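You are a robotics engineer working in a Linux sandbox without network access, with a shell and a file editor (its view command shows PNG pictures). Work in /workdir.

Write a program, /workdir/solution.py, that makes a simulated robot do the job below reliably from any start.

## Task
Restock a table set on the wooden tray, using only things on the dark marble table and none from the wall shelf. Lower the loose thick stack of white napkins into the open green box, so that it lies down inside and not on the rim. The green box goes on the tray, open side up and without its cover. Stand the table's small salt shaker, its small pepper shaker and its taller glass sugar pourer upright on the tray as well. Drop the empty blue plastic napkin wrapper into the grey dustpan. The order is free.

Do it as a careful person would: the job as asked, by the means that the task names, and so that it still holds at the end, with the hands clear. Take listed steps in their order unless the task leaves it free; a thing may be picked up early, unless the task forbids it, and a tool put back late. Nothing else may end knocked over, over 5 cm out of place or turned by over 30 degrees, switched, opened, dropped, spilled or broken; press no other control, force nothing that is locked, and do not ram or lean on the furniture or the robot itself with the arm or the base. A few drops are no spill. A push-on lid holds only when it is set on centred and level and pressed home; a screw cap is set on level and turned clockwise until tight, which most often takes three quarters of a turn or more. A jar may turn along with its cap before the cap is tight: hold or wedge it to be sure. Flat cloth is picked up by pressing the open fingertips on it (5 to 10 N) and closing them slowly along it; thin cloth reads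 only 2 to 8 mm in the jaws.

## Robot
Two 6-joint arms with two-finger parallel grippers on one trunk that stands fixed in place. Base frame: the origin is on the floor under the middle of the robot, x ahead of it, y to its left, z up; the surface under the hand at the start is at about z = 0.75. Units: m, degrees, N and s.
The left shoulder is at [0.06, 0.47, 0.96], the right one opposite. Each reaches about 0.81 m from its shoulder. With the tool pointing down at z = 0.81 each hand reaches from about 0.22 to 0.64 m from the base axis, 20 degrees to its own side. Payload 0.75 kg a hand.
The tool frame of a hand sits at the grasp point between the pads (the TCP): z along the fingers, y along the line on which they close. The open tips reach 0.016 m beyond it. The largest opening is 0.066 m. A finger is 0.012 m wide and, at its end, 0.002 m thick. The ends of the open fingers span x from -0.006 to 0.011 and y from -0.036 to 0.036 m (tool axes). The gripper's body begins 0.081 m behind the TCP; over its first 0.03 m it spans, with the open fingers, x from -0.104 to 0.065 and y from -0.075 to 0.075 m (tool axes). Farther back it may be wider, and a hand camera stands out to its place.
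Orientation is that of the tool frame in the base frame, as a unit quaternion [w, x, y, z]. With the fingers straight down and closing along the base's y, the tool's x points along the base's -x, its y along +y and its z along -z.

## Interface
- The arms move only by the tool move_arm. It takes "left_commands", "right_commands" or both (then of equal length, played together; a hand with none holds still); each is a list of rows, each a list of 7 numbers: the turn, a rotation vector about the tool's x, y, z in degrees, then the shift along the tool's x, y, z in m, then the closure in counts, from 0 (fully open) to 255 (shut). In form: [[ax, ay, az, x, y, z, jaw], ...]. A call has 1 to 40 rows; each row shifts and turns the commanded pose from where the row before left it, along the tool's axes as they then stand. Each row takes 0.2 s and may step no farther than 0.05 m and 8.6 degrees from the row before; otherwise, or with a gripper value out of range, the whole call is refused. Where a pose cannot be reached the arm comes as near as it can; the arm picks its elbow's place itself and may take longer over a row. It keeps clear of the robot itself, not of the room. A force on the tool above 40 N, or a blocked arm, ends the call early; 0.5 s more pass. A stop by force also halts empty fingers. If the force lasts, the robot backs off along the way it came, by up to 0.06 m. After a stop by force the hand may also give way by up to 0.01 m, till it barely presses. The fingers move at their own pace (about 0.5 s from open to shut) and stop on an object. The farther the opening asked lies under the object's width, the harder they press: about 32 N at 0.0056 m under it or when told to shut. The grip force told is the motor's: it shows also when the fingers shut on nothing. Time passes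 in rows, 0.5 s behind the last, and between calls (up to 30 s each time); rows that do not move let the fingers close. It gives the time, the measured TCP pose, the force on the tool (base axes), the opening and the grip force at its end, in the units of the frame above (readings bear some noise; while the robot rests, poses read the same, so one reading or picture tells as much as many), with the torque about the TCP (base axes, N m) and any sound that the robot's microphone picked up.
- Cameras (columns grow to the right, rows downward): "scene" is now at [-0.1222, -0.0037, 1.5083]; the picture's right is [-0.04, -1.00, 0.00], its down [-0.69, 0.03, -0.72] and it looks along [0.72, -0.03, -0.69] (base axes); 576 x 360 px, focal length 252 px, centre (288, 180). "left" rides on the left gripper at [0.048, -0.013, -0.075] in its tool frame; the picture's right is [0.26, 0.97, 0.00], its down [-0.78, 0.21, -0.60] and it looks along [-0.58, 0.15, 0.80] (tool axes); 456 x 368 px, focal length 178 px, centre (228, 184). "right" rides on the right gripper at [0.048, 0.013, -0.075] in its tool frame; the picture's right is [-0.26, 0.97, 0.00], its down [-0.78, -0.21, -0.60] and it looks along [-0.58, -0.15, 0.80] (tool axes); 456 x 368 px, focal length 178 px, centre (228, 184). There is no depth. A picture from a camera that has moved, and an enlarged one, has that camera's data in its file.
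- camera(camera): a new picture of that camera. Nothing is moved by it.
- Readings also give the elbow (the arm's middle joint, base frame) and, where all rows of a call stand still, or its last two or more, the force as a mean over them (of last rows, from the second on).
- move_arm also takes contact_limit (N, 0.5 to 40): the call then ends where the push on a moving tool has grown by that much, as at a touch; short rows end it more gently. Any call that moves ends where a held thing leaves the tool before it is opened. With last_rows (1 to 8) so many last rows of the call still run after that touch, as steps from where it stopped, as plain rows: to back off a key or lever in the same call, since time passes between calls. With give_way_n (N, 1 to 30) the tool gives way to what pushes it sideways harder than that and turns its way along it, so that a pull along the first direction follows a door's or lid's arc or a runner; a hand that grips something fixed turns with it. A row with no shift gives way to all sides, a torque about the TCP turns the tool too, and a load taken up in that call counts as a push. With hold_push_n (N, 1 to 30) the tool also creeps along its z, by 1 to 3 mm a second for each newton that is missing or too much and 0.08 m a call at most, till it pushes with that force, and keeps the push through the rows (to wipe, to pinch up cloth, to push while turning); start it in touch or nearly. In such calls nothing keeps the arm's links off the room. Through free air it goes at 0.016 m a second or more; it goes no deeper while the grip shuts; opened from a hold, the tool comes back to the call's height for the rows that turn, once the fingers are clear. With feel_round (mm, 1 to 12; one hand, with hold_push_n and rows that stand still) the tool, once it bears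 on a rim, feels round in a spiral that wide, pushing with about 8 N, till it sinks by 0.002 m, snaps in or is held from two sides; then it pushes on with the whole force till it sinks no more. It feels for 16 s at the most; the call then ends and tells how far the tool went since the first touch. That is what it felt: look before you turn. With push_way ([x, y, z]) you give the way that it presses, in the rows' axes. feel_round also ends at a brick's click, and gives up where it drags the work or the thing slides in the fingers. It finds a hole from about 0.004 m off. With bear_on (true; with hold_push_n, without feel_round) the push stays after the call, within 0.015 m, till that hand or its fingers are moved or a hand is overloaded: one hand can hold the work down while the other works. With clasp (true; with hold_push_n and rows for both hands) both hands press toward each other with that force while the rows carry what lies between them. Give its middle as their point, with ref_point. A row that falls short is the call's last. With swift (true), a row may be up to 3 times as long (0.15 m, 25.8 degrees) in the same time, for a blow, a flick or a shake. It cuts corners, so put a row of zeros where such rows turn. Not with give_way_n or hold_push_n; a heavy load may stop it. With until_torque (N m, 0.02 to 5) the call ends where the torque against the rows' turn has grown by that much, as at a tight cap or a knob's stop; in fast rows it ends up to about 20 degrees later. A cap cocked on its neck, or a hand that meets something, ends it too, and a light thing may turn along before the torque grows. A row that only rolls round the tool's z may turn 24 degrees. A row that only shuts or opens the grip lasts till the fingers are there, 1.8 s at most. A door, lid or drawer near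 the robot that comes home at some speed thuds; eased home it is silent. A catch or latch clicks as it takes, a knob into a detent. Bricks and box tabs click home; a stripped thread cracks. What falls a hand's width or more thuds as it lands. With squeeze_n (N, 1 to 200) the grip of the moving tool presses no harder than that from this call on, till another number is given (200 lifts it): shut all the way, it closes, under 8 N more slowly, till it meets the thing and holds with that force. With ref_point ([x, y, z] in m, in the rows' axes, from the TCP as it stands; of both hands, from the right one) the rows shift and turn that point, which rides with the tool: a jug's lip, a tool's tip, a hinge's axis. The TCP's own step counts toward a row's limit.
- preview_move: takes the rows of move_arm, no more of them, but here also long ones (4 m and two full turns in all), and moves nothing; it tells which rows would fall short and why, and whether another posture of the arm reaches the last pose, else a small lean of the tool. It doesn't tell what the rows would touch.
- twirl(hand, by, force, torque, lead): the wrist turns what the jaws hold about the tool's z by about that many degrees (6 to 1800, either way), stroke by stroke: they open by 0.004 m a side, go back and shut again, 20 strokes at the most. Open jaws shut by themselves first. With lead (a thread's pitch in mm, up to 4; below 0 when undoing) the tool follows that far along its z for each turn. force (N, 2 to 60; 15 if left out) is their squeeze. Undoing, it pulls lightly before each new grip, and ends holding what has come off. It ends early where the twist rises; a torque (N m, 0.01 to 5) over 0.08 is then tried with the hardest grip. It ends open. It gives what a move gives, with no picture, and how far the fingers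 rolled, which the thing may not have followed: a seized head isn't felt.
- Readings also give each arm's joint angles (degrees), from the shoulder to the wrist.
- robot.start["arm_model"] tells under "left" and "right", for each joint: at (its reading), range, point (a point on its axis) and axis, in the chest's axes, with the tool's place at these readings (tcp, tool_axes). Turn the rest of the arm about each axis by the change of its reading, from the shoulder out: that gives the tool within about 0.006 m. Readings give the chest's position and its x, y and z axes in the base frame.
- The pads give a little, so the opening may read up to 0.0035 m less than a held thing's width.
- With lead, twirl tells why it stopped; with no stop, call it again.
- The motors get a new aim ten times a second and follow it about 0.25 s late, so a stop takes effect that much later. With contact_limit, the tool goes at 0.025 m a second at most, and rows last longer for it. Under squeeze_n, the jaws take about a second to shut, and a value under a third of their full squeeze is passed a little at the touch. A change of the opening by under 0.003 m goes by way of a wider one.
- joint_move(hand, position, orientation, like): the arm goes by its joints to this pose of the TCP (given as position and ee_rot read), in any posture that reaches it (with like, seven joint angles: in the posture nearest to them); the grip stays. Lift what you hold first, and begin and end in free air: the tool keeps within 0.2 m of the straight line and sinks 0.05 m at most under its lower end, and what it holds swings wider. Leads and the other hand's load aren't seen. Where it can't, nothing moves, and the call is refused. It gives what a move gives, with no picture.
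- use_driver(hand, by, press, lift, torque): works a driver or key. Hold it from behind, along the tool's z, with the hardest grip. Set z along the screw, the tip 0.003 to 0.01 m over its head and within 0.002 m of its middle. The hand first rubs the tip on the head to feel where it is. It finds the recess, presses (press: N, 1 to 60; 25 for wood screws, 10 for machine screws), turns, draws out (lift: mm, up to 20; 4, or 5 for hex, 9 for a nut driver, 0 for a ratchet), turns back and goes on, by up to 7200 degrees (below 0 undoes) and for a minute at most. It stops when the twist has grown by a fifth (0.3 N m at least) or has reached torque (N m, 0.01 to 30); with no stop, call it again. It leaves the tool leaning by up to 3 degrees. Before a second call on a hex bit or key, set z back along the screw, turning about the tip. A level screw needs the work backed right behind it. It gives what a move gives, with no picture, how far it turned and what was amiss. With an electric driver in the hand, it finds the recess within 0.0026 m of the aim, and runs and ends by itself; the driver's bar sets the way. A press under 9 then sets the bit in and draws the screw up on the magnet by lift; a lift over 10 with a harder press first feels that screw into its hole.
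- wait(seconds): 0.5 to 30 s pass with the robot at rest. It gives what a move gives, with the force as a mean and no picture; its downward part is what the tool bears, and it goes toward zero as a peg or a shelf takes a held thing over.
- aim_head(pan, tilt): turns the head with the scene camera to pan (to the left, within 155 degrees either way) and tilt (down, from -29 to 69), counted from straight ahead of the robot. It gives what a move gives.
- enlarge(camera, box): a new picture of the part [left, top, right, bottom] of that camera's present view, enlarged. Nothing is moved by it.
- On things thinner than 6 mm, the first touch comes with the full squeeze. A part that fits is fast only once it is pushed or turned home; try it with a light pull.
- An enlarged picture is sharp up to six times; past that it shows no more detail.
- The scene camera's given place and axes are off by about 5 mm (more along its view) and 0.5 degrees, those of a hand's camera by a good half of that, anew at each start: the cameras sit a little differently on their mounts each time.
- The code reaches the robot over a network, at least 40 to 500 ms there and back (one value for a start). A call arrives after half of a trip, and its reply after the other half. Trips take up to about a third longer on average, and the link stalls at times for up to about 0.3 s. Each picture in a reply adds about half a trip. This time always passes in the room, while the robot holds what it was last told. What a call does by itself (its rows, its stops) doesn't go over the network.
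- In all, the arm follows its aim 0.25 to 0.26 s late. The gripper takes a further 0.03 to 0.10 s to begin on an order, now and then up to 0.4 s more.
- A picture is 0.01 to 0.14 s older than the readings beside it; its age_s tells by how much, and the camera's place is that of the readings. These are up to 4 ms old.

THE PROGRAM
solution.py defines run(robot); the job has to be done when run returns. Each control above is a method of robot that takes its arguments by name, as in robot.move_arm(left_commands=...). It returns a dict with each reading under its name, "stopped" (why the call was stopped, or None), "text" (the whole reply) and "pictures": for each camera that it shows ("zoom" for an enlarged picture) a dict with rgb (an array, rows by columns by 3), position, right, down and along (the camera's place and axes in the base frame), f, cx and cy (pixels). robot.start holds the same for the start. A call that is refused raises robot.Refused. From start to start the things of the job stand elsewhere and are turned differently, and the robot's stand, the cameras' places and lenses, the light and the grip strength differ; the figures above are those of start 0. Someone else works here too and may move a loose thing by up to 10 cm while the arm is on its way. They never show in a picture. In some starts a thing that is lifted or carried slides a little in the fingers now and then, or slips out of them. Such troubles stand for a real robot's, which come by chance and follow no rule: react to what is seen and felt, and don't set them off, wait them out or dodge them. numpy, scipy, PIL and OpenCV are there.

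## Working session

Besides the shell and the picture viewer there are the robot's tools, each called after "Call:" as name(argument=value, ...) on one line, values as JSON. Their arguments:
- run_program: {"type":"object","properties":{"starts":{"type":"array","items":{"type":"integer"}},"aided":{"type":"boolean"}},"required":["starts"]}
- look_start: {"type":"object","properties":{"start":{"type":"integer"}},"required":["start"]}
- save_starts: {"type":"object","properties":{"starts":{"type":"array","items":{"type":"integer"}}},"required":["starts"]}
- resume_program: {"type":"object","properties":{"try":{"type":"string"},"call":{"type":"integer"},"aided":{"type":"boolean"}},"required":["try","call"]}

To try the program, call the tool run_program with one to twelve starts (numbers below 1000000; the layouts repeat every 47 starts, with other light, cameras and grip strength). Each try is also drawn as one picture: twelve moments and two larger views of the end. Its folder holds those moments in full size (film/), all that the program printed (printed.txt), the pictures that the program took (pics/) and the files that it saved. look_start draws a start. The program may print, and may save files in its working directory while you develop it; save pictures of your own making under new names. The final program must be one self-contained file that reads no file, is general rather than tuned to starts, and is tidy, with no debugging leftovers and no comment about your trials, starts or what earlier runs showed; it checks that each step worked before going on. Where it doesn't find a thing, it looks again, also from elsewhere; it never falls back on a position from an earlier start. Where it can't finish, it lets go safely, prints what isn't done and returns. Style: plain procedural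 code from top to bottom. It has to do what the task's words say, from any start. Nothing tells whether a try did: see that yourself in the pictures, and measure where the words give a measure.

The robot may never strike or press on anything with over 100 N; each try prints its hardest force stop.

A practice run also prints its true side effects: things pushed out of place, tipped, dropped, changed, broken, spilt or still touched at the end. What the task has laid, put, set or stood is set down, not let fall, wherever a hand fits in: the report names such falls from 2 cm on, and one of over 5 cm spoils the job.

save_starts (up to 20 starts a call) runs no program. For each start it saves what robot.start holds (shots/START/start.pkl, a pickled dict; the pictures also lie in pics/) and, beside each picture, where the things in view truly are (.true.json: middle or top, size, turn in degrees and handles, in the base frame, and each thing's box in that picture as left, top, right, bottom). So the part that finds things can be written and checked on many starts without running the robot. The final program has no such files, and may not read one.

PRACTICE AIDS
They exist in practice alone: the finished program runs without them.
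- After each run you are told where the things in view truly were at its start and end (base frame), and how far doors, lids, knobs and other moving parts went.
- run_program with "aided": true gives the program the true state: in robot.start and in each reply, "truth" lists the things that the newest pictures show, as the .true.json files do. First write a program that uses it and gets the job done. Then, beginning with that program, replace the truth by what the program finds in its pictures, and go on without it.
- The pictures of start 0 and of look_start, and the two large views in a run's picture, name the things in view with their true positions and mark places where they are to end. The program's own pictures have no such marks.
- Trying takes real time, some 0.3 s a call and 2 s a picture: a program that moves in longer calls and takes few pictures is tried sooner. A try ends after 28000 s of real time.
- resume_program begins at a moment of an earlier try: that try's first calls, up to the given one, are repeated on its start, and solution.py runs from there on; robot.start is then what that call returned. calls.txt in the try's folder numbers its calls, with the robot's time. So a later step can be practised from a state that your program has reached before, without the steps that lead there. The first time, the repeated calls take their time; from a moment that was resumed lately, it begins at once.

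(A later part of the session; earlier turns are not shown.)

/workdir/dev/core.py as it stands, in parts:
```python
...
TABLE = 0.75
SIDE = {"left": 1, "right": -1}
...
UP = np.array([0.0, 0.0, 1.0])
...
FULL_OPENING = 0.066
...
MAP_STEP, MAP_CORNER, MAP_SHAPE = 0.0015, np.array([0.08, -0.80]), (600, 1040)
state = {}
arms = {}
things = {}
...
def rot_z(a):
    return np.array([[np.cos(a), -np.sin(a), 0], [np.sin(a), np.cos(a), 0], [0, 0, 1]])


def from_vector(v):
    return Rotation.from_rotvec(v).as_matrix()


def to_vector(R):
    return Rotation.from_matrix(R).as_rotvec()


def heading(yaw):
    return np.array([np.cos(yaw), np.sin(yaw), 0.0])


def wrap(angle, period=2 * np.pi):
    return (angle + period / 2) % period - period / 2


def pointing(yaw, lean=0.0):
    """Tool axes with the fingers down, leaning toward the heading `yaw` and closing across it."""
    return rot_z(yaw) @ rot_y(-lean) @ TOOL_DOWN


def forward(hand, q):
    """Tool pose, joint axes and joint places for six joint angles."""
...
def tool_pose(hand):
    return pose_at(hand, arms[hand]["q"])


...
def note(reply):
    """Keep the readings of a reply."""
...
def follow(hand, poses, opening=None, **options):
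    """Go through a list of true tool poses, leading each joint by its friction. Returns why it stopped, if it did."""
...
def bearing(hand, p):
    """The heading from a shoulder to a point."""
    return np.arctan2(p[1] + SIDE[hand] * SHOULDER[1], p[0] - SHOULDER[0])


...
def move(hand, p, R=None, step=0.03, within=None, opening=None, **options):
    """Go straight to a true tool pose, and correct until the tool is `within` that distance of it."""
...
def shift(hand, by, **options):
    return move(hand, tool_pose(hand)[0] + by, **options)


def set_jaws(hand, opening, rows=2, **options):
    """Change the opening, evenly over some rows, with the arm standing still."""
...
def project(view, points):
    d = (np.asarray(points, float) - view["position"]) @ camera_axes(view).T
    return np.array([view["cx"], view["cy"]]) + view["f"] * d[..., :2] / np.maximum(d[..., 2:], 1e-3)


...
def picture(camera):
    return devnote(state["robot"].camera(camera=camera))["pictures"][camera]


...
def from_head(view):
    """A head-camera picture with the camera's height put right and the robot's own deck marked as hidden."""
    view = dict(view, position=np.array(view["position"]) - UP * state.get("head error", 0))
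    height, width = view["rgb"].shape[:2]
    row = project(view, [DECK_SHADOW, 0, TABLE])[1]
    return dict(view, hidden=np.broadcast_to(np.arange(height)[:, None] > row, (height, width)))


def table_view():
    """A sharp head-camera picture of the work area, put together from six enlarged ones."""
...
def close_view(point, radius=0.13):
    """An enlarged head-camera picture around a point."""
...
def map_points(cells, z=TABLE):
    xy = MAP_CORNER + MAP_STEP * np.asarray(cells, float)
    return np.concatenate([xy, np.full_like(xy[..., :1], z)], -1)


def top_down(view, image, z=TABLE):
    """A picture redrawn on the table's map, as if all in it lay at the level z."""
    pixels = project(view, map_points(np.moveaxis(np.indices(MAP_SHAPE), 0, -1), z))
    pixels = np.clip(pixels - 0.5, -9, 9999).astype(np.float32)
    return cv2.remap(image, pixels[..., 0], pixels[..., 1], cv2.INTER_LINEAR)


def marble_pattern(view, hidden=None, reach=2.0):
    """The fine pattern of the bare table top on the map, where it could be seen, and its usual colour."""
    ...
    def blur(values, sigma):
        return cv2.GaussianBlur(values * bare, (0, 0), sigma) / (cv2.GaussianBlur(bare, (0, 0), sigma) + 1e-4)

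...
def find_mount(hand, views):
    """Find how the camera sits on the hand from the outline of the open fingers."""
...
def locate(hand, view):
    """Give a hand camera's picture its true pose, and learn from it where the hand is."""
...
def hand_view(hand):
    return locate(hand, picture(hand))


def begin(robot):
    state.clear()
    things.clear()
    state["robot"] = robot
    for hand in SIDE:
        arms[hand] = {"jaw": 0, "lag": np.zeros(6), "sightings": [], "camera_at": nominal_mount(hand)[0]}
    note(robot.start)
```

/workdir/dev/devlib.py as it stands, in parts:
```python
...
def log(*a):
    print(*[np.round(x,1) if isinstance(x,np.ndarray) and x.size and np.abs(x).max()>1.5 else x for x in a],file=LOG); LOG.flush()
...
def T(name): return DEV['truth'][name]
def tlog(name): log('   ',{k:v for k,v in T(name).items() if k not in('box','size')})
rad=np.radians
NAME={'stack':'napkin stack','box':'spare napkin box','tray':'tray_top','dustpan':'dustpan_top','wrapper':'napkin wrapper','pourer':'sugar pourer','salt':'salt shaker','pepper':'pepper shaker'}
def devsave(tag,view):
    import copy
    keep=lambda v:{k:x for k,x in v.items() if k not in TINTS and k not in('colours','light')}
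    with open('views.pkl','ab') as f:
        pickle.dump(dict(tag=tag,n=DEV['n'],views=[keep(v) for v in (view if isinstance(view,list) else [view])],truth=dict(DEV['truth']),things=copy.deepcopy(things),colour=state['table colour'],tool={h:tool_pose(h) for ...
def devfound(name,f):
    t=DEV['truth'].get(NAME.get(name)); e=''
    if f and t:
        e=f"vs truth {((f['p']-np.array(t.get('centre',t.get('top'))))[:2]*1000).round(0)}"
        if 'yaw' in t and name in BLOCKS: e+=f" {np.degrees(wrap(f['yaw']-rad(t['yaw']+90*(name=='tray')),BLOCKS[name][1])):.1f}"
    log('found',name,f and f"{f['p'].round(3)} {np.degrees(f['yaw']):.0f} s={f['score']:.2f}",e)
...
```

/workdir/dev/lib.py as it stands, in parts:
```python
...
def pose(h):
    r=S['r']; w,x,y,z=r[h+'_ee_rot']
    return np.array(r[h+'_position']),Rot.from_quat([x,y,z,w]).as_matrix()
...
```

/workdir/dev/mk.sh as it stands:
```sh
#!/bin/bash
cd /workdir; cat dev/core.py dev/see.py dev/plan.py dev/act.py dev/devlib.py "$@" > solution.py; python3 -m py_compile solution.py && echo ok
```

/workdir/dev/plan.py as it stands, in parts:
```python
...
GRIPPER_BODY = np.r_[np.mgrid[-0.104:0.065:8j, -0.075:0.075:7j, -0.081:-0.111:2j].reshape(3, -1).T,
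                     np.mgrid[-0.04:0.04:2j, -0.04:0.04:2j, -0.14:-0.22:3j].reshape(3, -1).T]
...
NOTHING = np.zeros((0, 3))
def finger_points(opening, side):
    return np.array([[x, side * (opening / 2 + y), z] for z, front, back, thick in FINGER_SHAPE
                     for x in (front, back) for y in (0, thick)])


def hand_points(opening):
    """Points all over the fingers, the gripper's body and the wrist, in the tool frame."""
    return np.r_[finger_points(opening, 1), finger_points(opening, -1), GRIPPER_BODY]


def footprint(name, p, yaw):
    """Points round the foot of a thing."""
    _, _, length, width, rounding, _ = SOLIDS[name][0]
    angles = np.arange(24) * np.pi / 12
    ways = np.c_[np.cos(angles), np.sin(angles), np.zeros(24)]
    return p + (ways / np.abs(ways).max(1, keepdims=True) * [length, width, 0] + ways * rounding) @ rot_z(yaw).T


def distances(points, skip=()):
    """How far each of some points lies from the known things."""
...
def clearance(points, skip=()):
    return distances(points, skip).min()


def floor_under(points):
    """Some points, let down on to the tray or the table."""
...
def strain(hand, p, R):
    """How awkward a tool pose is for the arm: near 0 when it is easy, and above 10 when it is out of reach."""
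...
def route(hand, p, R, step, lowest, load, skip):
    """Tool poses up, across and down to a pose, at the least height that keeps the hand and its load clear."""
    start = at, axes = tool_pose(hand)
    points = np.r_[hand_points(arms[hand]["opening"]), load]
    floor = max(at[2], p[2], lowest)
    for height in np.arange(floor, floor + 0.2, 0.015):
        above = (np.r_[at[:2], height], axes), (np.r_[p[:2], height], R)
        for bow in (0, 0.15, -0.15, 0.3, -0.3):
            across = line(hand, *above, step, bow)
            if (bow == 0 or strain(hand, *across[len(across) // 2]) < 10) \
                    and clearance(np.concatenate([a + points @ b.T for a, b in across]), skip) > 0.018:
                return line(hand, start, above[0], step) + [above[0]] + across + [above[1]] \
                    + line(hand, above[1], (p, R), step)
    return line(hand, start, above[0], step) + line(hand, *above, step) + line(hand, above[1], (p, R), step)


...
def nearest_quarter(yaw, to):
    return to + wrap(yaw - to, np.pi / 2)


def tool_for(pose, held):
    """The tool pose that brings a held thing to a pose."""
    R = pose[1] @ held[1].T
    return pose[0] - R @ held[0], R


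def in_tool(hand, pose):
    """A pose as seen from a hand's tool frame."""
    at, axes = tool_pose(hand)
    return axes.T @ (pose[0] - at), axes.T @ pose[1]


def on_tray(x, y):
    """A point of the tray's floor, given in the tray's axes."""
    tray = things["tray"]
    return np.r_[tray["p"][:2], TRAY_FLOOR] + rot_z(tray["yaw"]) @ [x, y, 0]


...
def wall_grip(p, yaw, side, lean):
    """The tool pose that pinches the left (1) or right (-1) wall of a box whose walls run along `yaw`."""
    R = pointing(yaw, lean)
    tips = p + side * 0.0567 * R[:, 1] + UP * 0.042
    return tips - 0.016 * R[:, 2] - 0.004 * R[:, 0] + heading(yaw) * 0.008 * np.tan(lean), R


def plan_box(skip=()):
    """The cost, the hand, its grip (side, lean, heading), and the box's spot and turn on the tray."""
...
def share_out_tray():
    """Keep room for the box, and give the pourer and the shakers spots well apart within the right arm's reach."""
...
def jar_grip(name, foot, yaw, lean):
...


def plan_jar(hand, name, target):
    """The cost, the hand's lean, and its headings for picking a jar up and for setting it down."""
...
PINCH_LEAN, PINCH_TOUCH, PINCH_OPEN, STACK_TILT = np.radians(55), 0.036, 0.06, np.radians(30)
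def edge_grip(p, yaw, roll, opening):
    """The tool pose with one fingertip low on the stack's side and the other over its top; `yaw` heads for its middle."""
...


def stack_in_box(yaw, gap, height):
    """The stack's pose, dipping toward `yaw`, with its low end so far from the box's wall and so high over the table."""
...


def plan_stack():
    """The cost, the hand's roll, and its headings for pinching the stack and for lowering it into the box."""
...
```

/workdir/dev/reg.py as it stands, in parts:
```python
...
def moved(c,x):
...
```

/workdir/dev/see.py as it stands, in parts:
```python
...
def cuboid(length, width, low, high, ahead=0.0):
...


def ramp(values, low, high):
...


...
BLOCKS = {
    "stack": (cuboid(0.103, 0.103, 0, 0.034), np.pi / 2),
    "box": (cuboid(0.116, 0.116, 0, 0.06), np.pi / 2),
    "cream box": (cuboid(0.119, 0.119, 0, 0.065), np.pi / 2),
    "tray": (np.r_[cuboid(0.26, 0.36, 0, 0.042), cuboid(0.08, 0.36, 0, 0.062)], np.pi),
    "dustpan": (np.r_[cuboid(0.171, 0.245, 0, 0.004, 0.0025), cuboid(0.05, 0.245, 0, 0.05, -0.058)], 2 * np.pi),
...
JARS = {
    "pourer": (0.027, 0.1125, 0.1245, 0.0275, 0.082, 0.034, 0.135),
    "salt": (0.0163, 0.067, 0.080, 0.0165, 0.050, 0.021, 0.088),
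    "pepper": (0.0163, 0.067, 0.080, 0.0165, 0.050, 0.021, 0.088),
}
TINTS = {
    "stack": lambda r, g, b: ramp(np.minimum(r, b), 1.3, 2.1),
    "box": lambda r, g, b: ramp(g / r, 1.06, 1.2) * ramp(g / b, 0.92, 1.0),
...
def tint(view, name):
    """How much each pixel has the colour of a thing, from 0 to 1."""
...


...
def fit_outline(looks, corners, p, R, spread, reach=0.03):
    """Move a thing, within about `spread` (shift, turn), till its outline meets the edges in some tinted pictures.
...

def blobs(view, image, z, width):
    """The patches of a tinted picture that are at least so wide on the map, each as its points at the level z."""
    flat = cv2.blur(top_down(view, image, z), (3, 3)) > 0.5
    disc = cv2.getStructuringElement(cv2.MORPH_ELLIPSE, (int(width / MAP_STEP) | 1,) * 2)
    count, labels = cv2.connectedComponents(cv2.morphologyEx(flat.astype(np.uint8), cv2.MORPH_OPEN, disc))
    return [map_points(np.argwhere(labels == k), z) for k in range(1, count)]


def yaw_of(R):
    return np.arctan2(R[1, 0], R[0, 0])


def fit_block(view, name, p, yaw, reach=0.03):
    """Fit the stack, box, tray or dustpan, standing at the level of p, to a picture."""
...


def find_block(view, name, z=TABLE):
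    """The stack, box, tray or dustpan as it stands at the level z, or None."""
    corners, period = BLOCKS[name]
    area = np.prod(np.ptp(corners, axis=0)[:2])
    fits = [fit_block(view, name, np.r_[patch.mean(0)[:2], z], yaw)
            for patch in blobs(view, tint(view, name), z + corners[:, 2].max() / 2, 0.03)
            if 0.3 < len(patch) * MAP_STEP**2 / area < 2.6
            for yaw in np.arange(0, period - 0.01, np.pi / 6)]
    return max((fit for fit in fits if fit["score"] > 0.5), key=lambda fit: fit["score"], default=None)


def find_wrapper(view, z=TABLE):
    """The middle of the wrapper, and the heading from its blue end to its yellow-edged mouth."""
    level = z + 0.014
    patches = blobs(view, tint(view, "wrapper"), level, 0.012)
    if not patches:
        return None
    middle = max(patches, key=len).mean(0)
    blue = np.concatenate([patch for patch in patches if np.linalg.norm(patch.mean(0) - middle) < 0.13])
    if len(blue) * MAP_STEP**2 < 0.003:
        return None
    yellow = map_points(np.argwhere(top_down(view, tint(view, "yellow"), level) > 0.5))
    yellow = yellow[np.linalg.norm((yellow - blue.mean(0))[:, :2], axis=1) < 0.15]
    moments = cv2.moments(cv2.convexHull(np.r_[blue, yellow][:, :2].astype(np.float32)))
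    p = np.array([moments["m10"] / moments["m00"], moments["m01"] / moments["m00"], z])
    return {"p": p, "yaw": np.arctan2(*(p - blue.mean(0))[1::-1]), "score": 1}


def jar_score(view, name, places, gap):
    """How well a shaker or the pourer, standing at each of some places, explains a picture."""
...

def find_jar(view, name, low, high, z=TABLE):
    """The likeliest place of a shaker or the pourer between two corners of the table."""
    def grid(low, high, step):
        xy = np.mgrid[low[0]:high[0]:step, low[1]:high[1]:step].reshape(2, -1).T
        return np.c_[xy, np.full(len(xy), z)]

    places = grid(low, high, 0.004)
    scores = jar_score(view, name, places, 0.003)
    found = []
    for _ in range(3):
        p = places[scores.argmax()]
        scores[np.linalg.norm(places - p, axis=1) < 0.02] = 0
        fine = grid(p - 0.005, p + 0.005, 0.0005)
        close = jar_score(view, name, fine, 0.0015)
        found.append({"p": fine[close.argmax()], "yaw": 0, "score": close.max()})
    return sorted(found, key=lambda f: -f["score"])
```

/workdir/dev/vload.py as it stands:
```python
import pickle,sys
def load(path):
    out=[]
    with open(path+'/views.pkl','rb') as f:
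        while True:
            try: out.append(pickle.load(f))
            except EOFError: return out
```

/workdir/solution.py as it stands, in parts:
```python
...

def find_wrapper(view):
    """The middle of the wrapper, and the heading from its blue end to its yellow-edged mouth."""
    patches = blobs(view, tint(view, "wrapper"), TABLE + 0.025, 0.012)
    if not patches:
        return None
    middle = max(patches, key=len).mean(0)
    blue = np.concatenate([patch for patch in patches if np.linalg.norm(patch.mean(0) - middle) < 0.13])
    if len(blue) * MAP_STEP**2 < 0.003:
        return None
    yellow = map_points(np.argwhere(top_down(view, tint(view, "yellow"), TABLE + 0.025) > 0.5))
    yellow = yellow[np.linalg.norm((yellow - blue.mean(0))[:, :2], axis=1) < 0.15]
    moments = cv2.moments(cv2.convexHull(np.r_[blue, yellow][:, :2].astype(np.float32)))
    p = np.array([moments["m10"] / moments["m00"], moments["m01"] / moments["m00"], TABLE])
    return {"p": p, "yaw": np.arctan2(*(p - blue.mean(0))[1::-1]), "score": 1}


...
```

```bash
cd /workdir && ls runs/017_start5 runs/017_start5/film | head -40; cat shots/5/pics/000_scene.true.json | python3 -c "
import json,sys
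d=json.load(sys.stdin)
for t in d['things']: print({k:v for k,v in t.items() if k!='box'})"; head -c 2500 runs/017_start5/log.txt
```

```text
runs/017_start5:
calls.txt
film
film.png
log.txt
pics
printed.txt
solution.py
views.pkl

runs/017_start5/film:
00_0s.png
01_24s.png
02_44s.png
03_66s.png
04_86s.png
05_110s.png
06_132s.png
07_168s.png
08_197s.png
09_249s.png
10_296s.png
11_352s.png
{'name': 'napkin stack', 'centre': [0.37, 0.28, 0.767], 'corners': [[0.427, 0.235, 0.783], [0.415, 0.337, 0.772], [0.313, 0.325, 0.763], [0.324, 0.222, 0.784]], 'top_z': 0.784}
{'name': 'spare napkin box', 'top': [0.344, 0.045, 0.753], 'size': [0.111, 0.111], 'yaw': 104.0}
{'name': 'spare napkin box', 'centre': [0.344, 0.045, 0.78], 'size': [0.116, 0.116, 0.06], 'yaw': 104.0, 'tilt': 0, 'foot_top_z': [0.75, 0.81]}
{'name': 'tray', 'top': [0.56, -0.091, 0.759], 'size': [0.328, 0.228], 'yaw': 89.0}
{'name': 'salt shaker', 'centre': [0.346, -0.127, 0.794], 'size': [0.042, 0.042, 0.088], 'yaw': -37.0, 'tilt': 0, 'foot_top_z': [0.75, 0.838]}
{'name': 'pepper shaker', 'centre': [0.237, -0.11, 0.794], 'size': [0.042, 0.042, 0.088], 'yaw': 165.0, 'tilt': 0, 'foot_top_z': [0.75, 0.838]}
{'name': 'sugar pourer', 'centre': [0.317, -0.329, 0.817], 'size': [0.068, 0.068, 0.135], 'yaw': 70.0, 'tilt': 0, 'foot_top_z': [0.75, 0.885]}
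{'name': 'napkin wrapper', 'centre': [0.533, 0.521, 0.763], 'corners': [[0.605, 0.454, 0.75], [0.622, 0.612, 0.754], [0.426, 0.6, 0.756], [0.474, 0.439, 0.757]], 'top_z': 0.792}
{'name': 'dustpan', 'top': [0.639, 0.307, 0.755], 'size': [0.143, 0.202], 'yaw': -1.0}
{'name': 'dustpan', 'centre': [0.601, 0.308, 0.782], 'size': [0.343, 0.245, 0.064], 'yaw': -1.0, 'tilt': 0, 'foot_top_z': [0.75, 0.814], 'handles': [[0.483, 0.31, 0.799]]}
{'name': 'wooden tray', 'centre': [0.56, -0.091, 0.781], 'size': [0.36, 0.26, 0.062], 'yaw': 89.0, 'tilt': 0, 'foot_top_z': [0.75, 0.812], 'handles': [[0.557, -0.265, 0.806], [0.563, 0.083, 0.806]]}
[2] t=3.8 l p=[0.2162 0.4857 1.0599] err=[-3.8 -4.3 -0.1] rot=0.8 F=[11.  1.  7.] open=0.0662 grip=0.1 
[3] t=7.1 r p=[ 0.2172 -0.4899  1.0601] err=[-2.8  0.1  0.1] rot=1.2 F=[10.  0.  5.] open=0.066 grip=0.0 
found tray [ 0.558 -0.082  0.75 ] -1 s=0.91 vs truth [-2.  9.] 0.1
found dustpan [0.638 0.318 0.75 ] -1 s=0.84 vs truth [-1. 11.] -0.1
found stack [0.368 0.289 0.75 ] 7 s=1.00 vs truth [-2.  9.]
found box [0.342 0.053 0.75 ] 15 s=1.00 vs truth [-2.  8.] 0.7
found wrapper [0.51 0.53 0.75] 108 s=1.00 vs truth [-23.   9.]
found pourer [ 0.316 -0.324  0.75 ] 0 s=0.79 vs truth [-1.  6.]
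found salt [ 0.343 -0.119  0.75 ] 0 s=0.89 vs truth [-3.  8.]
found pepper [ 0.234 -0.103  0.75 ] 0 s=0.89 vs truth [-3.  7.]
[11] t=16.8 l p=[0.4208 0.4023 0.9808] err=[0.8 2.3 0.8] rot=0.6 F=[-13.   3.  -4.] open=0.0662 grip=0.0 
[13] t=20.3 l p=[0.3336 0.2736 0.9794] err=[ 3.6  3.6 -0.6] rot=0.5 F=[-14.   8.  -6.] open=0.0662 grip=0.0 
[15] t=24.3 l p=[0.3291 0.1018 0.9789] err=[-0.9  1.8 -1.1] rot=0.6 F=[-11.  16.  -4.] open=0.0662 grip=0.0 
mount left [ 5.2 -1.7 -3.2] 0.4330757680417192
locate left surprise [-2.8  9.1  4.3] [-1.3  0.8 -1.6] sd [1.1 0.7 0.5]
locate left surprise [ 0.4 -1.8 -1.7] [-0.5  0.4  0.2] sd [0.5 1.1 0.5]
locate left surprise [-2.1 -1.7 -1.5] [0. 0. 0.] sd [0.5 1.2 0.6]
>> TRY 50 0 0.003
[17] t=31.6 l p=[0.3027 0.4174 0.9765] err=[ 2.7 -2.6 -3.5] rot=1.3 F=[14. -4.  1.] open=0.0599 grip=0.1 
found stack [0.368 0.289 0.75 ] 7 s=1.00 vs truth [-2.  9.]
[19] t=35.5 l p=[0.3669 0.3475 0.8396] err=[2.  0.1 1.8] rot=0.6 F=[5. 1. 5.] open=0.0599 grip=0.1 
locate left surprise [-0.4  2.   0.1] [ 0.5 -0.2  0.6] sd [0.3 0.6 0.5]
[21] t=38.5 l p=[0.3652 0.3447 0.8085] err=[ 0.2 -2.8  0.7] rot=0.2 F=[-11.   1.   8.] open=0.0599 grip=0.1 
[22] t=39.5 l p=[0.3657 0.3491 0.8068] err=[ 0.7  1.7 -1. ] rot=0.3 F=[-4. -2.  5.] open=0.0599 grip=0.1 
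[23] t=40.6 l p=[0.3645 0.3478 0.8071] err=[-0.4  0.4 -0.7] rot=0.3 F=[ 4.  0. -3.] open=0.0599 grip=0.2 
[24] t=42.3 l p=[0.3643 0.3468 0.7879] err=[-0.6 -0.6  0.1] rot=0.3 F=[-9.  1.  8.] open=0.0599 grip=0.1 
[25] t=44.0 l p=[0.369  0.3301 0.7874] err=[ 1.9  0.5 -0.4] rot=0.5 F=[-6.  2.  7.] open=0.0599 grip=0.1 
[26] t=46.1 l p=[0.3665 0.3362 0.7808] err=[ 0.2 -0.2  1.2] rot=0.3 F=[-7. -2.  8.] open=0.0378 grip=0.3 
>> touch open 0.0378 grip 0.3 c-tcp [ 54.  -4. -14.] top-cz 17 yaw 0.6 F [-7. -2.  8.]
[28] t=49.2 l p=[0.3672 0.3363 0.7819] jaws F=[-7.  0. 10.] open=0.0238 grip=22.2 
>> shut open 0.0238 grip 22.2 c-t
```

View /workdir/runs/018_start5/pics/000_scene.png

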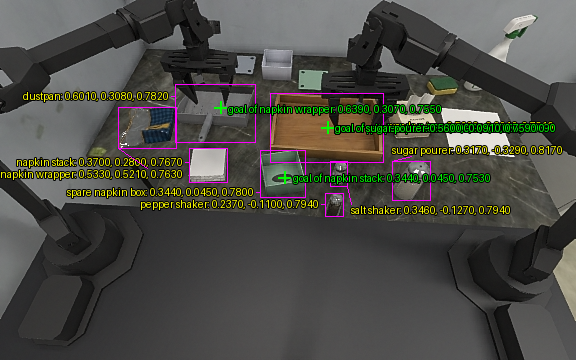

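```bash
cd /workdir && python3 - <<'E'
import sys; sys.path.insert(0,'dev')
from vload import *
import cv2
r=load('runs/017_start5')[0]
v=r['views'][0]; print(v['rgb'].shape, v['f'])
im=v['rgb'][...,::-1]
h,w=im.shape[:2]
cv2.imwrite('dev/g.png',cv2.resize(im[int(h*.2):,int(w*.1):int(w*.9)],None,fx=.55,fy=.55,interpolation=cv2.INTER_AREA))
E
```

```text
(1296, 2073, 3) 1003.0
```

View /workdir/dev/g.png

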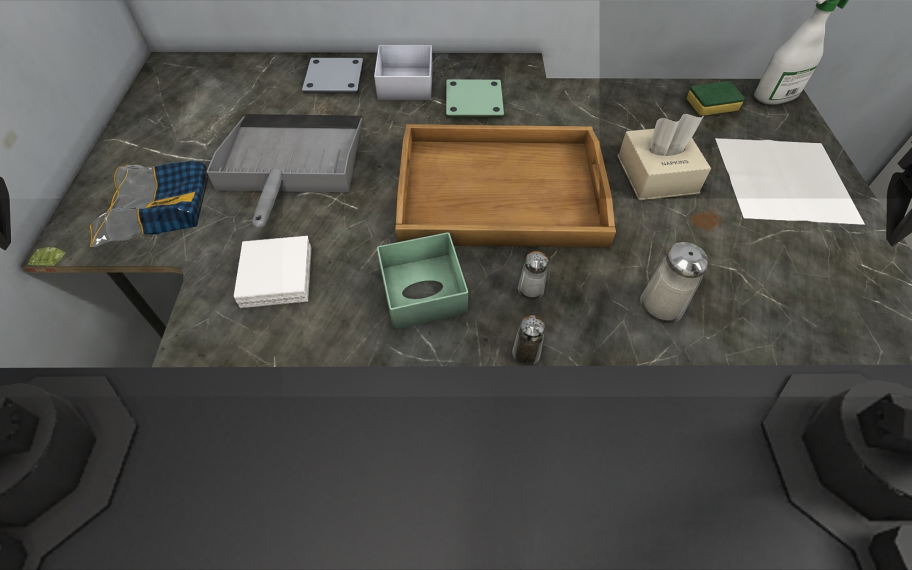

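```bash
cd /workdir && cp dev/act.py dev/act_old.py && python3 - <<'E'
import re
s=open('dev/see.py').read()
s=s.replace('''    "stack": lambda r, g, b: ramp(np.minimum(r, b), 1.3, 2.1),''','''    "stack": lambda r, g, b: ramp(np.minimum(r, b), 1.3, 2.1) * ramp(g / r, 1.16, 1.06),''')
a=s.index('def find_block'); b=s.index('def find_wrapper')
s=s[:a]+'''def find_block(view, name):
    """The stack, a box, the tray or the dustpan as it stands, or None. Where it was last seen is tried first."""
    corners, period = BLOCKS[name]
    last = things.get(name)
    fits = [fit_block(view, name, last["p"], last["yaw"], 0.015)] if last else []
    if not fits or fits[0]["score"] < 0.7:
        area = np.prod(np.ptp(corners, axis=0)[:2])
        for patch in blobs(view, tint(view, name), TABLE + corners[:, 2].max() / 2, 0.03, 0.11 * (name == "box")):
            p = floor_under(patch.mean(0)) if name == "box" else np.r_[patch.mean(0)[:2], TABLE]
            if 0.3 < len(patch) * MAP_STEP**2 / area < 2.6 and (not last or np.linalg.norm(p - last["p"]) < 0.3):
                fits += [fit_block(view, name, p, yaw) for yaw in np.arange(0, period - 0.01, np.pi / 6)]
    return max((fit for fit in fits if fit["score"] > 0.5), key=lambda fit: fit["score"], default=None)


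'''+s[b:]
a=s.index('def blobs'); b=s.index('def yaw_of')
s=s[:a]+'''def blobs(view, image, z, width, hole=0.0):
    """The patches of a tinted picture that are at least so wide on the map, each as its points at the level z."""
    flat = (cv2.blur(top_down(view, image, z), (3, 3)) > 0.5).astype(np.uint8)
    if hole:
        for ring in cv2.findContours(cv2.morphologyEx(flat, cv2.MORPH_OPEN, np.ones((3, 3))), cv2.RETR_EXTERNAL,
                                     cv2.CHAIN_APPROX_SIMPLE)[0]:
            cv2.fillConvexPoly(flat, cv2.convexHull(ring), 1)
    disc = cv2.getStructuringElement(cv2.MORPH_ELLIPSE, (int(width / MAP_STEP) | 1,) * 2)
    count, labels = cv2.connectedComponents(cv2.morphologyEx(flat, cv2.MORPH_OPEN, disc))
    return [map_points(np.argwhere(labels == k), z) for k in range(1, count)]


'''+s[b:]
s=s.replace('def find_wrapper(view, z=TABLE):','def find_wrapper(view):').replace('level = z + 0.014','level = TABLE + 0.014').replace('moments["m01"] / moments["m00"], z])','moments["m01"] / moments["m00"], TABLE])')
a=s.index('def find_jar')
s=s[:a]+'''def find_jar(view, name):
    """A shaker or the pourer as it stands on the table or the tray, or None. Near where it was last seen, if it was."""
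    def grid(low, high, step):
        xy = np.mgrid[low[0]:high[0]:step, low[1]:high[1]:step].reshape(2, -1).T
        return floor_under(np.c_[xy, np.zeros(len(xy))])

    area = (things[name]["p"] - 0.13, things[name]["p"] + 0.13) if name in things else ((0.18, -0.62), (0.75, 0.25))
    places = grid(*area, 0.004)
    places = places[distances(places, (name, "wrapper")) > 0.01]
    scores = jar_score(view, name, places, 0.003)
    found = []
    for _ in range(3):
        p = places[scores.argmax()]
        scores[np.linalg.norm(places - p, axis=1) < 0.02] = 0
        fine = grid(p - 0.005, p + 0.005, 0.0005)
        close = jar_score(view, name, fine, 0.0015)
        found.append({"p": fine[close.argmax()], "yaw": 0, "score": close.max()})
    log("   jar scores", name, [round(float(f["score"]), 2) for f in found])  # DEV
    return max((f for f in found if f["score"] > 0.5), key=lambda f: f["score"], default=None)


def overhang(view):
    """How far the napkins seem to reach beyond the box's walls: 0 or less if they lie down, None if it is empty."""
    box = things["box"]
    for patch in blobs(view, tint(view, "stack"), box["p"][2] + 0.037, 0.01):
        out = np.abs((patch - box["p"]) @ rot_z(box["yaw"]))[:, :2].max(1)
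        if np.sum(out < 0.05) * MAP_STEP**2 > 0.002:
            return np.percentile(out, 99) - 0.058
    return None
'''
open('dev/see.py','w').write(s)
s=open('dev/plan.py').read()
s=s.replace('''    floor = max(at[2], p[2], lowest)
    for height in np.arange(floor, floor + 0.2, 0.015):
        above = (np.r_[at[:2], height], axes), (np.r_[p[:2], height], R)
''','''    floor = max(min(at[2], p[2]), lowest)
    for height in np.arange(floor, floor + 0.2, 0.015):
        above = (np.r_[at[:2], max(at[2], height)], axes), (np.r_[p[:2], max(p[2], height)], R)
''')
s+='''

def way_out(hand):
    """The shortest level shift that takes the pinched stack out from under and beside other things."""
    stack, (p, R) = things["stack"], tool_pose(hand)
    edge, fingers = footprint("stack", stack["p"], stack["yaw"]), p + hand_points(arms[hand]["opening"]) @ R.T
    for length in np.arange(0, 0.12, 0.01):
        room, way = max((min(clearance(edge + length * heading(a), ("stack",)),
                             clearance(fingers + length * heading(a), ("stack",))), a) for a in np.arange(16) * np.pi / 8)
        if room > 0.012:
            return length * heading(way)
    return np.zeros(3)
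'''
open('dev/plan.py','w').write(s)
E
cat > dev/act.py <<'E'


# ------------------------------------------------------------ looking around
def travel(hand, p, R, step=0.04, lowest=0.0, load=NOTHING, skip=(), opening=None):
    """Go over the things on the table to a tool pose. Returns why it stopped, if it did."""
    return follow(hand, route(hand, np.asarray(p, float), R, step, lowest, load, skip), opening)


def park(hand):
    home = np.array([0.22, 0.49 * SIDE[hand], 1.06])
    if np.linalg.norm(tool_pose(hand)[0] - home) > 0.03:
        travel(hand, home, pointing(0), lowest=0.95, opening=FULL_OPENING)


def take_over(hand):
    """Get the other arm out of this one's way."""
    park("left" if hand == "right" else "right")


def head_view(point, radius=0.2):
    """An enlarged head-camera picture around a point, with the arms marked as hidden."""
    view = close_view(point, radius)
    mask = np.array(view["hidden"], np.uint8)
    link = cuboid(0.07, 0.07, -0.035, 0.035)
    for hand, arm in arms.items():
        (p, R), joints = tool_pose(hand), forward(hand, arm["q"])[3]
        parts = [p + part @ R.T for part in (finger_points(arm["opening"], 1), finger_points(arm["opening"], -1), GRIPPER_BODY)]
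        for part in parts + [np.r_[joints[k] + link, joints[k + 1] + link] for k in (1, 2)]:
            cv2.fillConvexPoly(mask, cv2.convexHull(np.clip(project(view, part), -9999, 9999).astype(np.int32)), 1)
    return dict(view, hidden=mask > 0)


def spot(name, view):
    """Look for a thing in a picture and note where it is. Says whether it was found."""
    found = find_jar(view, name) if name in JARS else find_wrapper(view) if name == "wrapper" else find_block(view, name)
    devfound(name, found, view)  # DEV
    if found:
        things[name] = found
    return bool(found)


def glance(name):
    """Look for a thing about where it was last seen, from the head and from a hand that is near it."""
    p = things[name]["p"]
    near = [hand_view(hand) for hand in SIDE if np.linalg.norm(tool_pose(hand)[0] - p) < 0.25]
    if name in JARS:
        return any(spot(name, view) for view in near) or spot(name, head_view(p + UP * 0.06))
    return spot(name, head_view(p + UP * 0.03)) or any(spot(name, view) for view in near)


def unmoved(name, slack=0.012):
    """Whether a thing is still to be seen where it was."""
    before = things[name]
    return glance(name) and np.linalg.norm(things[name]["p"] - before["p"]) < slack


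def search(name):
    """Look for a thing where it was, then all over the table from the head, then from both hands."""
    if name in things and glance(name):
        return True
    for hand in SIDE:
        park(hand)
    things.pop(name, None)
    if spot(name, from_head(table_view())):
        return True
    for hand, side in SIDE.items():
        for x, y in ((0.22, 0.35), (0.4, 0.35), (0.4, 0.1), (0.22, 0.1)):
            travel(hand, [x, y * side, 1.0], pointing(0))
            if spot(name, hand_view(hand)):
                return True
        park(hand)
    return False


def survey():
    """Map the table and find the things on it with the head camera."""
    note(state["robot"].aim_head(pan=0, tilt=50))
    for hand in SIDE:
        park(hand)
    view = table_view()
    state["table colour"] = marble_pattern(view)[2]
    tray = find_block(dict(from_head(view), **{"depth spread": 0.015}), "tray")
    state["head error"] = tray["lift"] if tray else 0
    view = from_head(view)
    state["marble"], bare, _ = marble_pattern(view, view["hidden"])
    state["bare"] = bare > 0
    things["deck"] = {"p": UP * TABLE, "yaw": 0}
    for name in ("tray", "dustpan", "stack", "box", "cream box", "wrapper", *JARS):
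        spot(name, view)
    devsave("survey", view)  # DEV


def calibrate(hand):
    """Find out how an arm's readings differ from the truth."""
    side = SIDE[hand]
    views = []
    for x, y, yaw, lean in ((0.33, 0.10, -60, 0), (0.33, 0.27, 20, -15), (0.42, 0.40, -10, 10)):
        move(hand, [x, y * side, 0.98], pointing(np.radians(yaw * side), np.radians(lean)), step=0.04)
        views.append(picture(hand))
    find_mount(hand, views + [state["robot"].start["pictures"][hand]])
    for view in views[::-1]:
        locate(hand, view)


# ------------------------------------------------------- holding, letting go
def grip(hand, least, most, rows=4):
    """Shut the jaws. Says whether something of about the right width is in them."""
    set_jaws(hand, 0, rows, squeeze_n=200)
    return least < arms[hand]["opening"] < most


def set_down(hand, p, R):
    """Lower the tool to a pose and a little beyond it, so that what it holds bears on what is under it."""
    stopped = move(hand, p - UP * 0.003, R, step=0.005)
    if not stopped and tool_pose(hand)[0][2] > p[2] + 0.002 and arms[hand]["force"][2] < 15:
        move(hand, p - UP * 0.003, R, step=0.005)


def let_go(hand, opening, back=0.09):
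    """Open the jaws and draw the hand back along its fingers."""
    set_jaws(hand, opening, 4)
    p, R = tool_pose(hand)
    away = UP - R[:, 2]
    move(hand, p + back * away / np.linalg.norm(away), R, step=0.015)


def carry(hand, name, start, goal, load, holder):
    """Take a held thing from where it was picked up to over its holder, following that if it has been moved.

    `goal` gives the tool pose to end in. If the way is barred, the thing is put back. Says whether it got there."""
    opening = arms[hand]["opening"]
    for _ in range(4):
        stopped = travel(hand, *goal(), 0.025, start[0][2] + 0.04, load, (name,))
        if arms[hand]["opening"] < opening / 2 or (stopped and "left" in stopped):
            return False
        before = things[holder]["p"]
        if not stopped and (not glance(holder) or np.linalg.norm(things[holder]["p"] - before) < 0.012):
            return True
    travel(hand, start[0] + UP * 0.03, start[1], 0.025, start[0][2] + 0.04, load, (name,))
    set_down(hand, *start)
    return False


# --------------------------------------------------------------- the wrapper
def wrapper_done():
    if not (search("dustpan") and search("wrapper")):
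        return None
    pan = things["dustpan"]
    x, y, _ = (things["wrapper"]["p"] - pan["p"]) @ rot_z(pan["yaw"])
    log("wrapper in pan", round(x * 1000), round(y * 1000))  # DEV
    return -0.04 < x < 0.055 and abs(y) < 0.05


def drop_wrapper(attempt):
    """Pinch the wrapper up from the table and let it fall into the dustpan."""
    hand, wrapper = "left", things["wrapper"]
    take_over(hand)
    offset, turn = (([-0.022, 0.02, 0], -10), ([-0.055, 0, 0], 75))[attempt % 2]
    p = wrapper["p"] + rot_z(wrapper["yaw"]) @ offset + UP * 0.018
    R = pointing(wrap(wrapper["yaw"] + np.radians(turn) + 0.7, np.pi) - 0.7)
    if travel(hand, p + UP * 0.1, R, opening=FULL_OPENING) or not unmoved("wrapper", 0.025):
        return
    move(hand, p + UP * 0.04, R, within=0.003)
    move(hand, p, R, step=0.008)
    if not grip(hand, 0.0003, 0.03, 10) or move(hand, p + UP * 0.1, R, step=0.015):
        return let_go(hand, FULL_OPENING)
    glance("dustpan")
    pan = things["dustpan"]
    goal = pan["p"] + 0.012 * heading(pan["yaw"]) + p - wrapper["p"]
    tilts = [from_vector(np.cross(heading(bearing(hand, goal)), UP) * lean) @ R for lean in np.radians(np.arange(0, 41, 4))]
    R = next((tilted for tilted in tilts if strain(hand, goal + UP * 0.1, tilted) < 2.5), tilts[-1])
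    if not move(hand, goal + UP * 0.1, R, step=0.02):
        devshot("over pan", goal)  # DEV
        move(hand, goal + UP * 0.045, R, step=0.012)
        devshot("in pan", goal)  # DEV
    let_go(hand, FULL_OPENING, 0.12)
    park(hand)


# ------------------------------------------------------ shakers and the pourer
def jar_done(name):
    return (search("tray") and search(name) or None) and things[name]["p"][2] > TABLE + 0.005


def stand_jar(name):
    """Take a shaker or the pourer by its cap and stand it on its spot on the tray."""
    hand, spot_on_tray = "right", state["spots"][list(JARS).index(name)]
    take_over(hand)
    effort, lean, yaw, end_yaw = plan_jar(hand, name, on_tray(*spot_on_tray))
    log("plan", name, round(effort, 1), np.degrees([lean, yaw, end_yaw]))  # DEV
    p, R = jar_grip(name, things[name]["p"], yaw, lean)
    if travel(hand, p - 0.1 * R[:, 2], R, opening=FULL_OPENING) or not unmoved(name):
        return
    p, R = jar_grip(name, things[name]["p"], yaw, lean)
    if move(hand, p - 0.05 * R[:, 2], R, within=0.003) or not unmoved(name):
        return
    p, R = jar_grip(name, things[name]["p"], yaw, lean)
    move(hand, p - 0.04 * R[:, 2], R, within=0.002)
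    width = 2 * JARS[name][0]
    if move(hand, p, R, step=0.008, within=0.003) or not grip(hand, width - 0.008, width + 0.01):
        return let_go(hand, FULL_OPENING)
    start = at, axes = tool_pose(hand)
    foot = axes.T @ (things[name]["p"] - at) * [1, 0, 1]
    R = rot_z(end_yaw - yaw) @ axes
    load = foot + footprint(name, np.zeros(3), 0) @ axes
    if carry(hand, name, start, lambda: (on_tray(*spot_on_tray) + UP * 0.055 - R @ foot, R), load, "tray"):
        p = on_tray(*spot_on_tray) - R @ foot
        move(hand, p + UP * 0.02, R, step=0.012, within=0.003)
        set_down(hand, p, R)
    at, axes = tool_pose(hand)
    things[name] = {"p": floor_under(at + axes @ foot), "yaw": 0}
    let_go(hand, min(width + 0.02, FULL_OPENING))


# ----------------------------------------------------------------- the stack
def stack_done():
    if not search("box"):
        return None
    view = head_view(things["box"]["p"] + UP * 0.04, 0.11)
    state["overhang"] = overhang(view)
    log("overhang", state["overhang"]); devsave("in box", view); devstack("check")  # DEV
    if state["overhang"] is None:
        return False if search("stack") else None
    things.pop("stack", None)
    return state["overhang"] < 0


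def pinch_stack(hand, roll, yaw):
    """Pinch the stack's edge between its side and its top. Returns its pose in the hand, or None."""
    def pinch(opening, back=0.0):
        along = nearest_quarter(things["stack"]["yaw"], yaw)
        return edge_grip(things["stack"]["p"] - heading(along) * back, along, roll, opening)

    p, R = pinch(PINCH_OPEN, 0.018)
    if travel(hand, p + UP * 0.05, R, opening=PINCH_OPEN) or not unmoved("stack"):
        return None
    p, R = pinch(PINCH_OPEN, 0.018)
    move(hand, p + UP * 0.02, R, within=0.002)
    if not (move(hand, p, R, step=0.005) or move(hand, *pinch(PINCH_OPEN), step=0.005)):
        move(hand, *pinch(PINCH_TOUCH), step=0.002, opening=PINCH_TOUCH)
        if grip(hand, 0.012, 0.03):
            return in_tool(hand, (things["stack"]["p"], rot_z(nearest_quarter(things["stack"]["yaw"], yaw))))
    return let_go(hand, PINCH_OPEN)


def measure_stack(hand, held):
    """The held stack's pose in the hand as both cameras see it, or None. The box is looked at, too."""
    views = [hand_view(hand)]
    at, axes = tool_pose(hand)
    R = axes @ held[1]
    middle = at + axes @ held[0] + 0.017 * R[:, 2]
    views.append(head_view(middle - UP * 0.03, 0.13))
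    shape = BLOCKS["stack"][0] - UP * 0.017
    middle, R, score = fit_outline([(view, tint(view, "stack")) for view in views], shape, middle, R,
                                   np.array([0.004] * 3 + [0.08] * 3), 0.015)
    cover = cv2.convexHull(project(views[1], middle + 1.08 * shape @ R.T).astype(np.int32))
    spot("box", dict(views[1], hidden=cv2.fillConvexPoly(views[1]["hidden"].astype(np.uint8), cover, 1) > 0))
    devair(hand, held, views, middle, R, score)  # DEV
    return in_tool(hand, (middle - 0.017 * R[:, 2], R)) if score > 0.5 else None


def lower_stack():
    """Pinch the stack by an edge and lower it into the box, far end first."""
    hand = "left"
    take_over(hand)
    effort, roll, yaw, end_yaw = plan_stack()
    log("plan stack", round(effort, 1), np.degrees([roll, yaw, end_yaw]))  # DEV
    held = pinch_stack(hand, roll, yaw)
    if held is None:
        return
    devstack("gripped")  # DEV

    def dipped(gap, height):
        return tool_for(stack_in_box(nearest_quarter(things["box"]["yaw"], end_yaw), gap, height), held)

    shift(hand, way_out(hand) + UP * 0.004, step=0.008)
    load = held[0] + footprint("stack", np.zeros(3), 0) @ held[1].T
    at, axes = tool_pose(hand)
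    if not carry(hand, "stack", (at - UP * 0.004, axes), lambda: dipped(0.07, 0.085), load, "box"):
        return let_go(hand, PINCH_OPEN)
    held = measure_stack(hand, held) or held
    move(hand, *dipped(0.008, 0.074), step=0.015, within=0.003)
    held = measure_stack(hand, held) or held
    move(hand, *dipped(0.008, 0.068), step=0.005, within=0.0015)
    devstack("over")  # DEV
    for gap, height in ((0.006, 0.023), (-0.002, 0.02), (-0.002, 0.002)):
        if move(hand, *dipped(gap, height), step=0.004):
            break
        devstack(f"{gap} {height}")  # DEV
    p, R = tool_pose(hand)
    upper = R[:, 1] * np.sign(R[2, 1])
    move(hand, p + upper * 0.004, R, step=0.001, opening=PINCH_TOUCH)
    devstack("opened")  # DEV
    move(hand, p + upper * 0.004 - 0.09 * R[:, 2], R, step=0.01)
    state["dip"] = nearest_quarter(things["box"]["yaw"], end_yaw)


def press_stack():
    """Press the high end of the stack down into the box with the fingertips."""
    hand, box = "left", things["box"]
    take_over(hand)
    yaw = nearest_quarter(box["yaw"], state.get("dip", -np.pi / 2))
    R = pointing(yaw, np.radians(10))
    p = box["p"] - heading(yaw) * 0.034 + UP * 0.052
    if travel(hand, p + UP * 0.06, R, opening=0.03) or not unmoved("box"):
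        return
    move(hand, p + UP * 0.05, R, within=0.002)
    move(hand, p + heading(yaw) * 0.004, R, step=0.005)
    devstack("pressed")  # DEV
    move(hand, p + UP * 0.1 - heading(yaw) * 0.03, R, step=0.015)


# ------------------------------------------------------------------- the box
def box_done():
    if not (search("tray") and search("box")):
        return None
    tray = things["tray"]
    edge = (footprint("box", things["box"]["p"], things["box"]["yaw"]) - tray["p"]) @ rot_z(tray["yaw"])
    return bool(np.all(np.abs(edge[:, :2]) < [0.12, 0.17]))


def move_box():
    """Take the box by one wall and set it on the tray."""
    effort, hand, side, lean, yaw, spot_on_tray, turn = plan_box()
    log("plan box", round(effort, 1), hand, side, np.degrees([lean, yaw, turn + things["tray"]["yaw"]]), spot_on_tray)  # DEV
    take_over(hand)
    p, R = wall_grip(things["box"]["p"], yaw, side, lean)
    if travel(hand, p + UP * 0.05, R, opening=0.03) or not unmoved("box"):
        return
    yaw = nearest_quarter(things["box"]["yaw"], yaw)
    p, R = wall_grip(things["box"]["p"], yaw, side, lean)
    move(hand, p + UP * 0.03, R, within=0.002)
    if move(hand, p, R, step=0.008, within=0.002) or not grip(hand, 0.0005, 0.008):
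        return let_go(hand, 0.025)
    start = tool_pose(hand)
    held = in_tool(hand, (things["box"]["p"], rot_z(yaw)))
    load = held[0] + footprint("box", np.zeros(3), 0) @ held[1].T

    def over(height):
        return tool_for((on_tray(*spot_on_tray) + UP * height, rot_z(things["tray"]["yaw"] + turn)), held)

    if carry(hand, "box", start, lambda: over(0.075), load, "tray"):
        devshot("box over tray", tool_pose(hand)[0]); tlog("spare napkin box")  # DEV
        move(hand, *over(0.055), step=0.012, within=0.002)
        set_down(hand, *over(0))
    at, axes = tool_pose(hand)
    things["box"] = {"p": floor_under(at + axes @ held[0]), "yaw": yaw_of(axes @ held[1])}
    let_go(hand, 0.025)
    park(hand)


# ------------------------------------------------------------------- the job
def is_done(name):
    """Look whether a thing is where it belongs: True, False, or None if it or its place is not to be found."""
    if name in JARS:
        return jar_done(name)
    return {"wrapper": wrapper_done, "stack": stack_done, "box": box_done}[name]()


def work_on(name, attempt):
    log("=====", name, attempt)  # DEV
    if name == "wrapper":
        drop_wrapper(attempt)
    elif name in JARS:
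        stand_jar(name)
    elif name == "box":
        move_box()
    elif state["overhang"] is None:
        lower_stack()
    else:
        press_stack()


def run(robot):
    begin(robot)
    survey()
    for hand in ("right", "left"):
        take_over(hand)
        calibrate(hand)
    share_out_tray()
    done = {}
    for name in DEV.get("jobs", ("wrapper", *JARS, "stack", "box")):
        for attempt in range(4):
            done[name] = is_done(name)
            if done[name] is not False and done[name] is not np.False_ or attempt == 3:
                break
            work_on(name, attempt)
    for hand in SIDE:
        park(hand)
    print({name: bool(d) for name, d in done.items()})
    devend()  # DEV
E
python3 - <<'E'
s=open('/workdir/dev/devlib.py').read()
a=s.index('def devfound')
s=s[:a]+'''def tpos(name):
    t=DEV['truth'].get(NAME.get(name))
    return None if t is None else np.array(t.get('centre',t.get('top')))
def devfound(name,f,view):
    t=DEV['truth'].get(NAME.get(name)); e=''
    if f and t:
        d=(f['p']-tpos(name))*[1,1,0]
        if name=='box' and 'off' not in DEV: DEV['off']=d
        e=f"vs truth {(d[:2]*1000).round(0)}"
        if 'yaw' in t and name in BLOCKS: e+=f" {np.degrees(wrap(f['yaw']-rad(t['yaw']+90*(name=='tray')),BLOCKS[name][1])):.1f}"
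    log(f"[{DEV['n']}] found",name,'hand' if 'table' in view else 'head',f and f"{f['p'].round(3)} {np.degrees(f['yaw']):.0f} s={f['score']:.2f}",e)
    if view['rgb'].shape[1]<1000: devsave('spot '+name,view)
def devshot(tag,p):
    devsave(tag,close_view(p+UP*.03,.16))
def devstack(tag):
    if not DEV['truth']: return
    devsave('stack '+tag,close_view(things['box']['p']+UP*.05,.12) if tag!='gripped' else close_view(things['stack']['p'],.12)); s=T('napkin stack'); b=T('spare napkin box')
    log('>>',tag,'stack-box',((np.array(s['centre'])-b['centre'])*1000).round(),'top',s['top_z'],'box',b['centre'],b['yaw'],b['tilt'],'open',arms['left']['opening'],arms['left']['force'].round())
def devair(hand,held,views,middle,R,score):
    at,axes=tool_pose(hand); e=''
    if DEV['truth']:
        t=T('napkin stack'); e=f"c err {((middle-t['centre']-DEV['off'])*1000).round(1)}"
    log('>> air',f'{score:.2f}','open',arms[hand]['opening'],'turn',np.degrees(to_vector((axes@held[1]).T@R)).round(1),'shift',((axes@held[1]).T@(middle-.017*R[:,2]-at-axes@held[0])*1000).round(1),e)
    devsave('air',views)
def devend():
    devsave('end',close_view(np.array([.5,.1,.76]),.33))
'''
s=s.replace("def tlog(name): log(","def tlog(name): DEV['truth'] and log(")
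open('/workdir/dev/devlib.py','w').write(s)
E
bash dev/mk.sh
```

```text
ok
```

Call:
run_program(starts=[5,7], aided=true)

```text
start 5: the program ran to its end; ended at 355 s after 206 calls; force stops 1, the hardest at 40 N; side effects: none; picture: runs/019_start5/film.png
truly, at the start (base frame, m): napkin stack middle [0.37, 0.28, 0.767]; spare napkin box top [0.344, 0.045, 0.753], turned 104.0 degrees; spare napkin box middle [0.344, 0.045, 0.78], turned 104.0 degrees; tray top [0.56, -0.091, 0.759], turned 89.0 degrees; salt shaker middle [0.346, -0.127, 0.794], turned -37.0 degrees; pepper shaker middle [0.237, -0.11, 0.794], turned 165.0 degrees; sugar pourer middle [0.317, -0.329, 0.817], turned 70.0 degrees; napkin wrapper middle [0.533, 0.521, 0.763]; dustpan top [0.639, 0.307, 0.755], turned -1.0 degrees; dustpan middle [0.601, 0.308, 0.782], turned -1.0 degrees; wooden tray middle [0.56, -0.091, 0.781], turned 89.0 degrees
truly, at the end (base frame, m): napkin stack middle [0.538, -0.02, 0.778]; spare napkin box top [0.537, -0.017, 0.762], turned 89.0 degrees; spare napkin box middle [0.537, -0.017, 0.789], turned 89.0 degrees; tray top [0.56, -0.091, 0.759], turned 89.0 degrees; salt shaker middle [0.563, -0.171, 0.803], turned -56.0 degrees; pepper shaker middle [0.494, -0.204, 0.803], turned -137.0 degrees; sugar pourer middle [0.629, -0.209, 0.826], turned -9.0 degrees; napkin wrapper middle [0.66, 0.299, 0.768]; dustpan top [0.639, 0.307, 0.755], turned -1.0 degrees
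{'wrapper': True, 'pourer': True, 'salt': True, 'pepper': True, 'stack': True, 'box': False}

start 7: the program ran to its end; ended at 355 s after 251 calls; force stops 0; side effects: none; picture: runs/019_start7/film.png
truly, at the start (base frame, m): napkin stack middle [0.37, 0.23, 0.767]; spare napkin box top [0.296, 0.044, 0.753], turned 88.0 degrees; spare napkin box middle [0.296, 0.044, 0.78], turned 88.0 degrees; tray top [0.56, -0.09, 0.759], turned -90.0 degrees; salt shaker middle [0.306, -0.11, 0.794], turned -172.0 degrees; pepper shaker middle [0.311, -0.193, 0.794], turned 174.0 degrees; sugar pourer middle [0.444, -0.406, 0.817], turned -15.0 degrees; napkin wrapper middle [0.533, 0.471, 0.763]; dustpan top [0.6, 0.24, 0.755], turned 0.0 degrees; dustpan middle [0.562, 0.24, 0.782], turned 0.0 degrees; wooden tray middle [0.56, -0.09, 0.781], turned -90.0 degrees
truly, at the end (base frame, m): napkin stack middle [0.529, -0.016, 0.778]; spare napkin box top [0.531, -0.013, 0.762], turned -4.0 degrees; spare napkin box middle [0.531, -0.013, 0.789], turned -4.0 degrees; tray top [0.56, -0.09, 0.759], turned -90.0 degrees; salt shaker middle [0.566, -0.166, 0.803], turned 88.0 degrees; pepper shaker middle [0.5, -0.202, 0.803], turned -158.0 degrees; sugar pourer middle [0.629, -0.201, 0.826], turned -59.0 degrees; napkin wrapper middle [0.61, 0.24, 0.766]; dustpan top [0.6, 0.24, 0.755], turned 0.0 degrees; standing paper napkin middle [0.599, -0.44, 0.84], its own corners [[0.598, -0.408, 0.79], [0.603, -0.472, 0.79], [0.605, -0.482, 0.888], [0.592, -0.398, 0.888]], 8% lying open
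{'wrapper': False, 'pourer': True, 'salt': True, 'pepper': True, 'stack': True, 'box': False}
```

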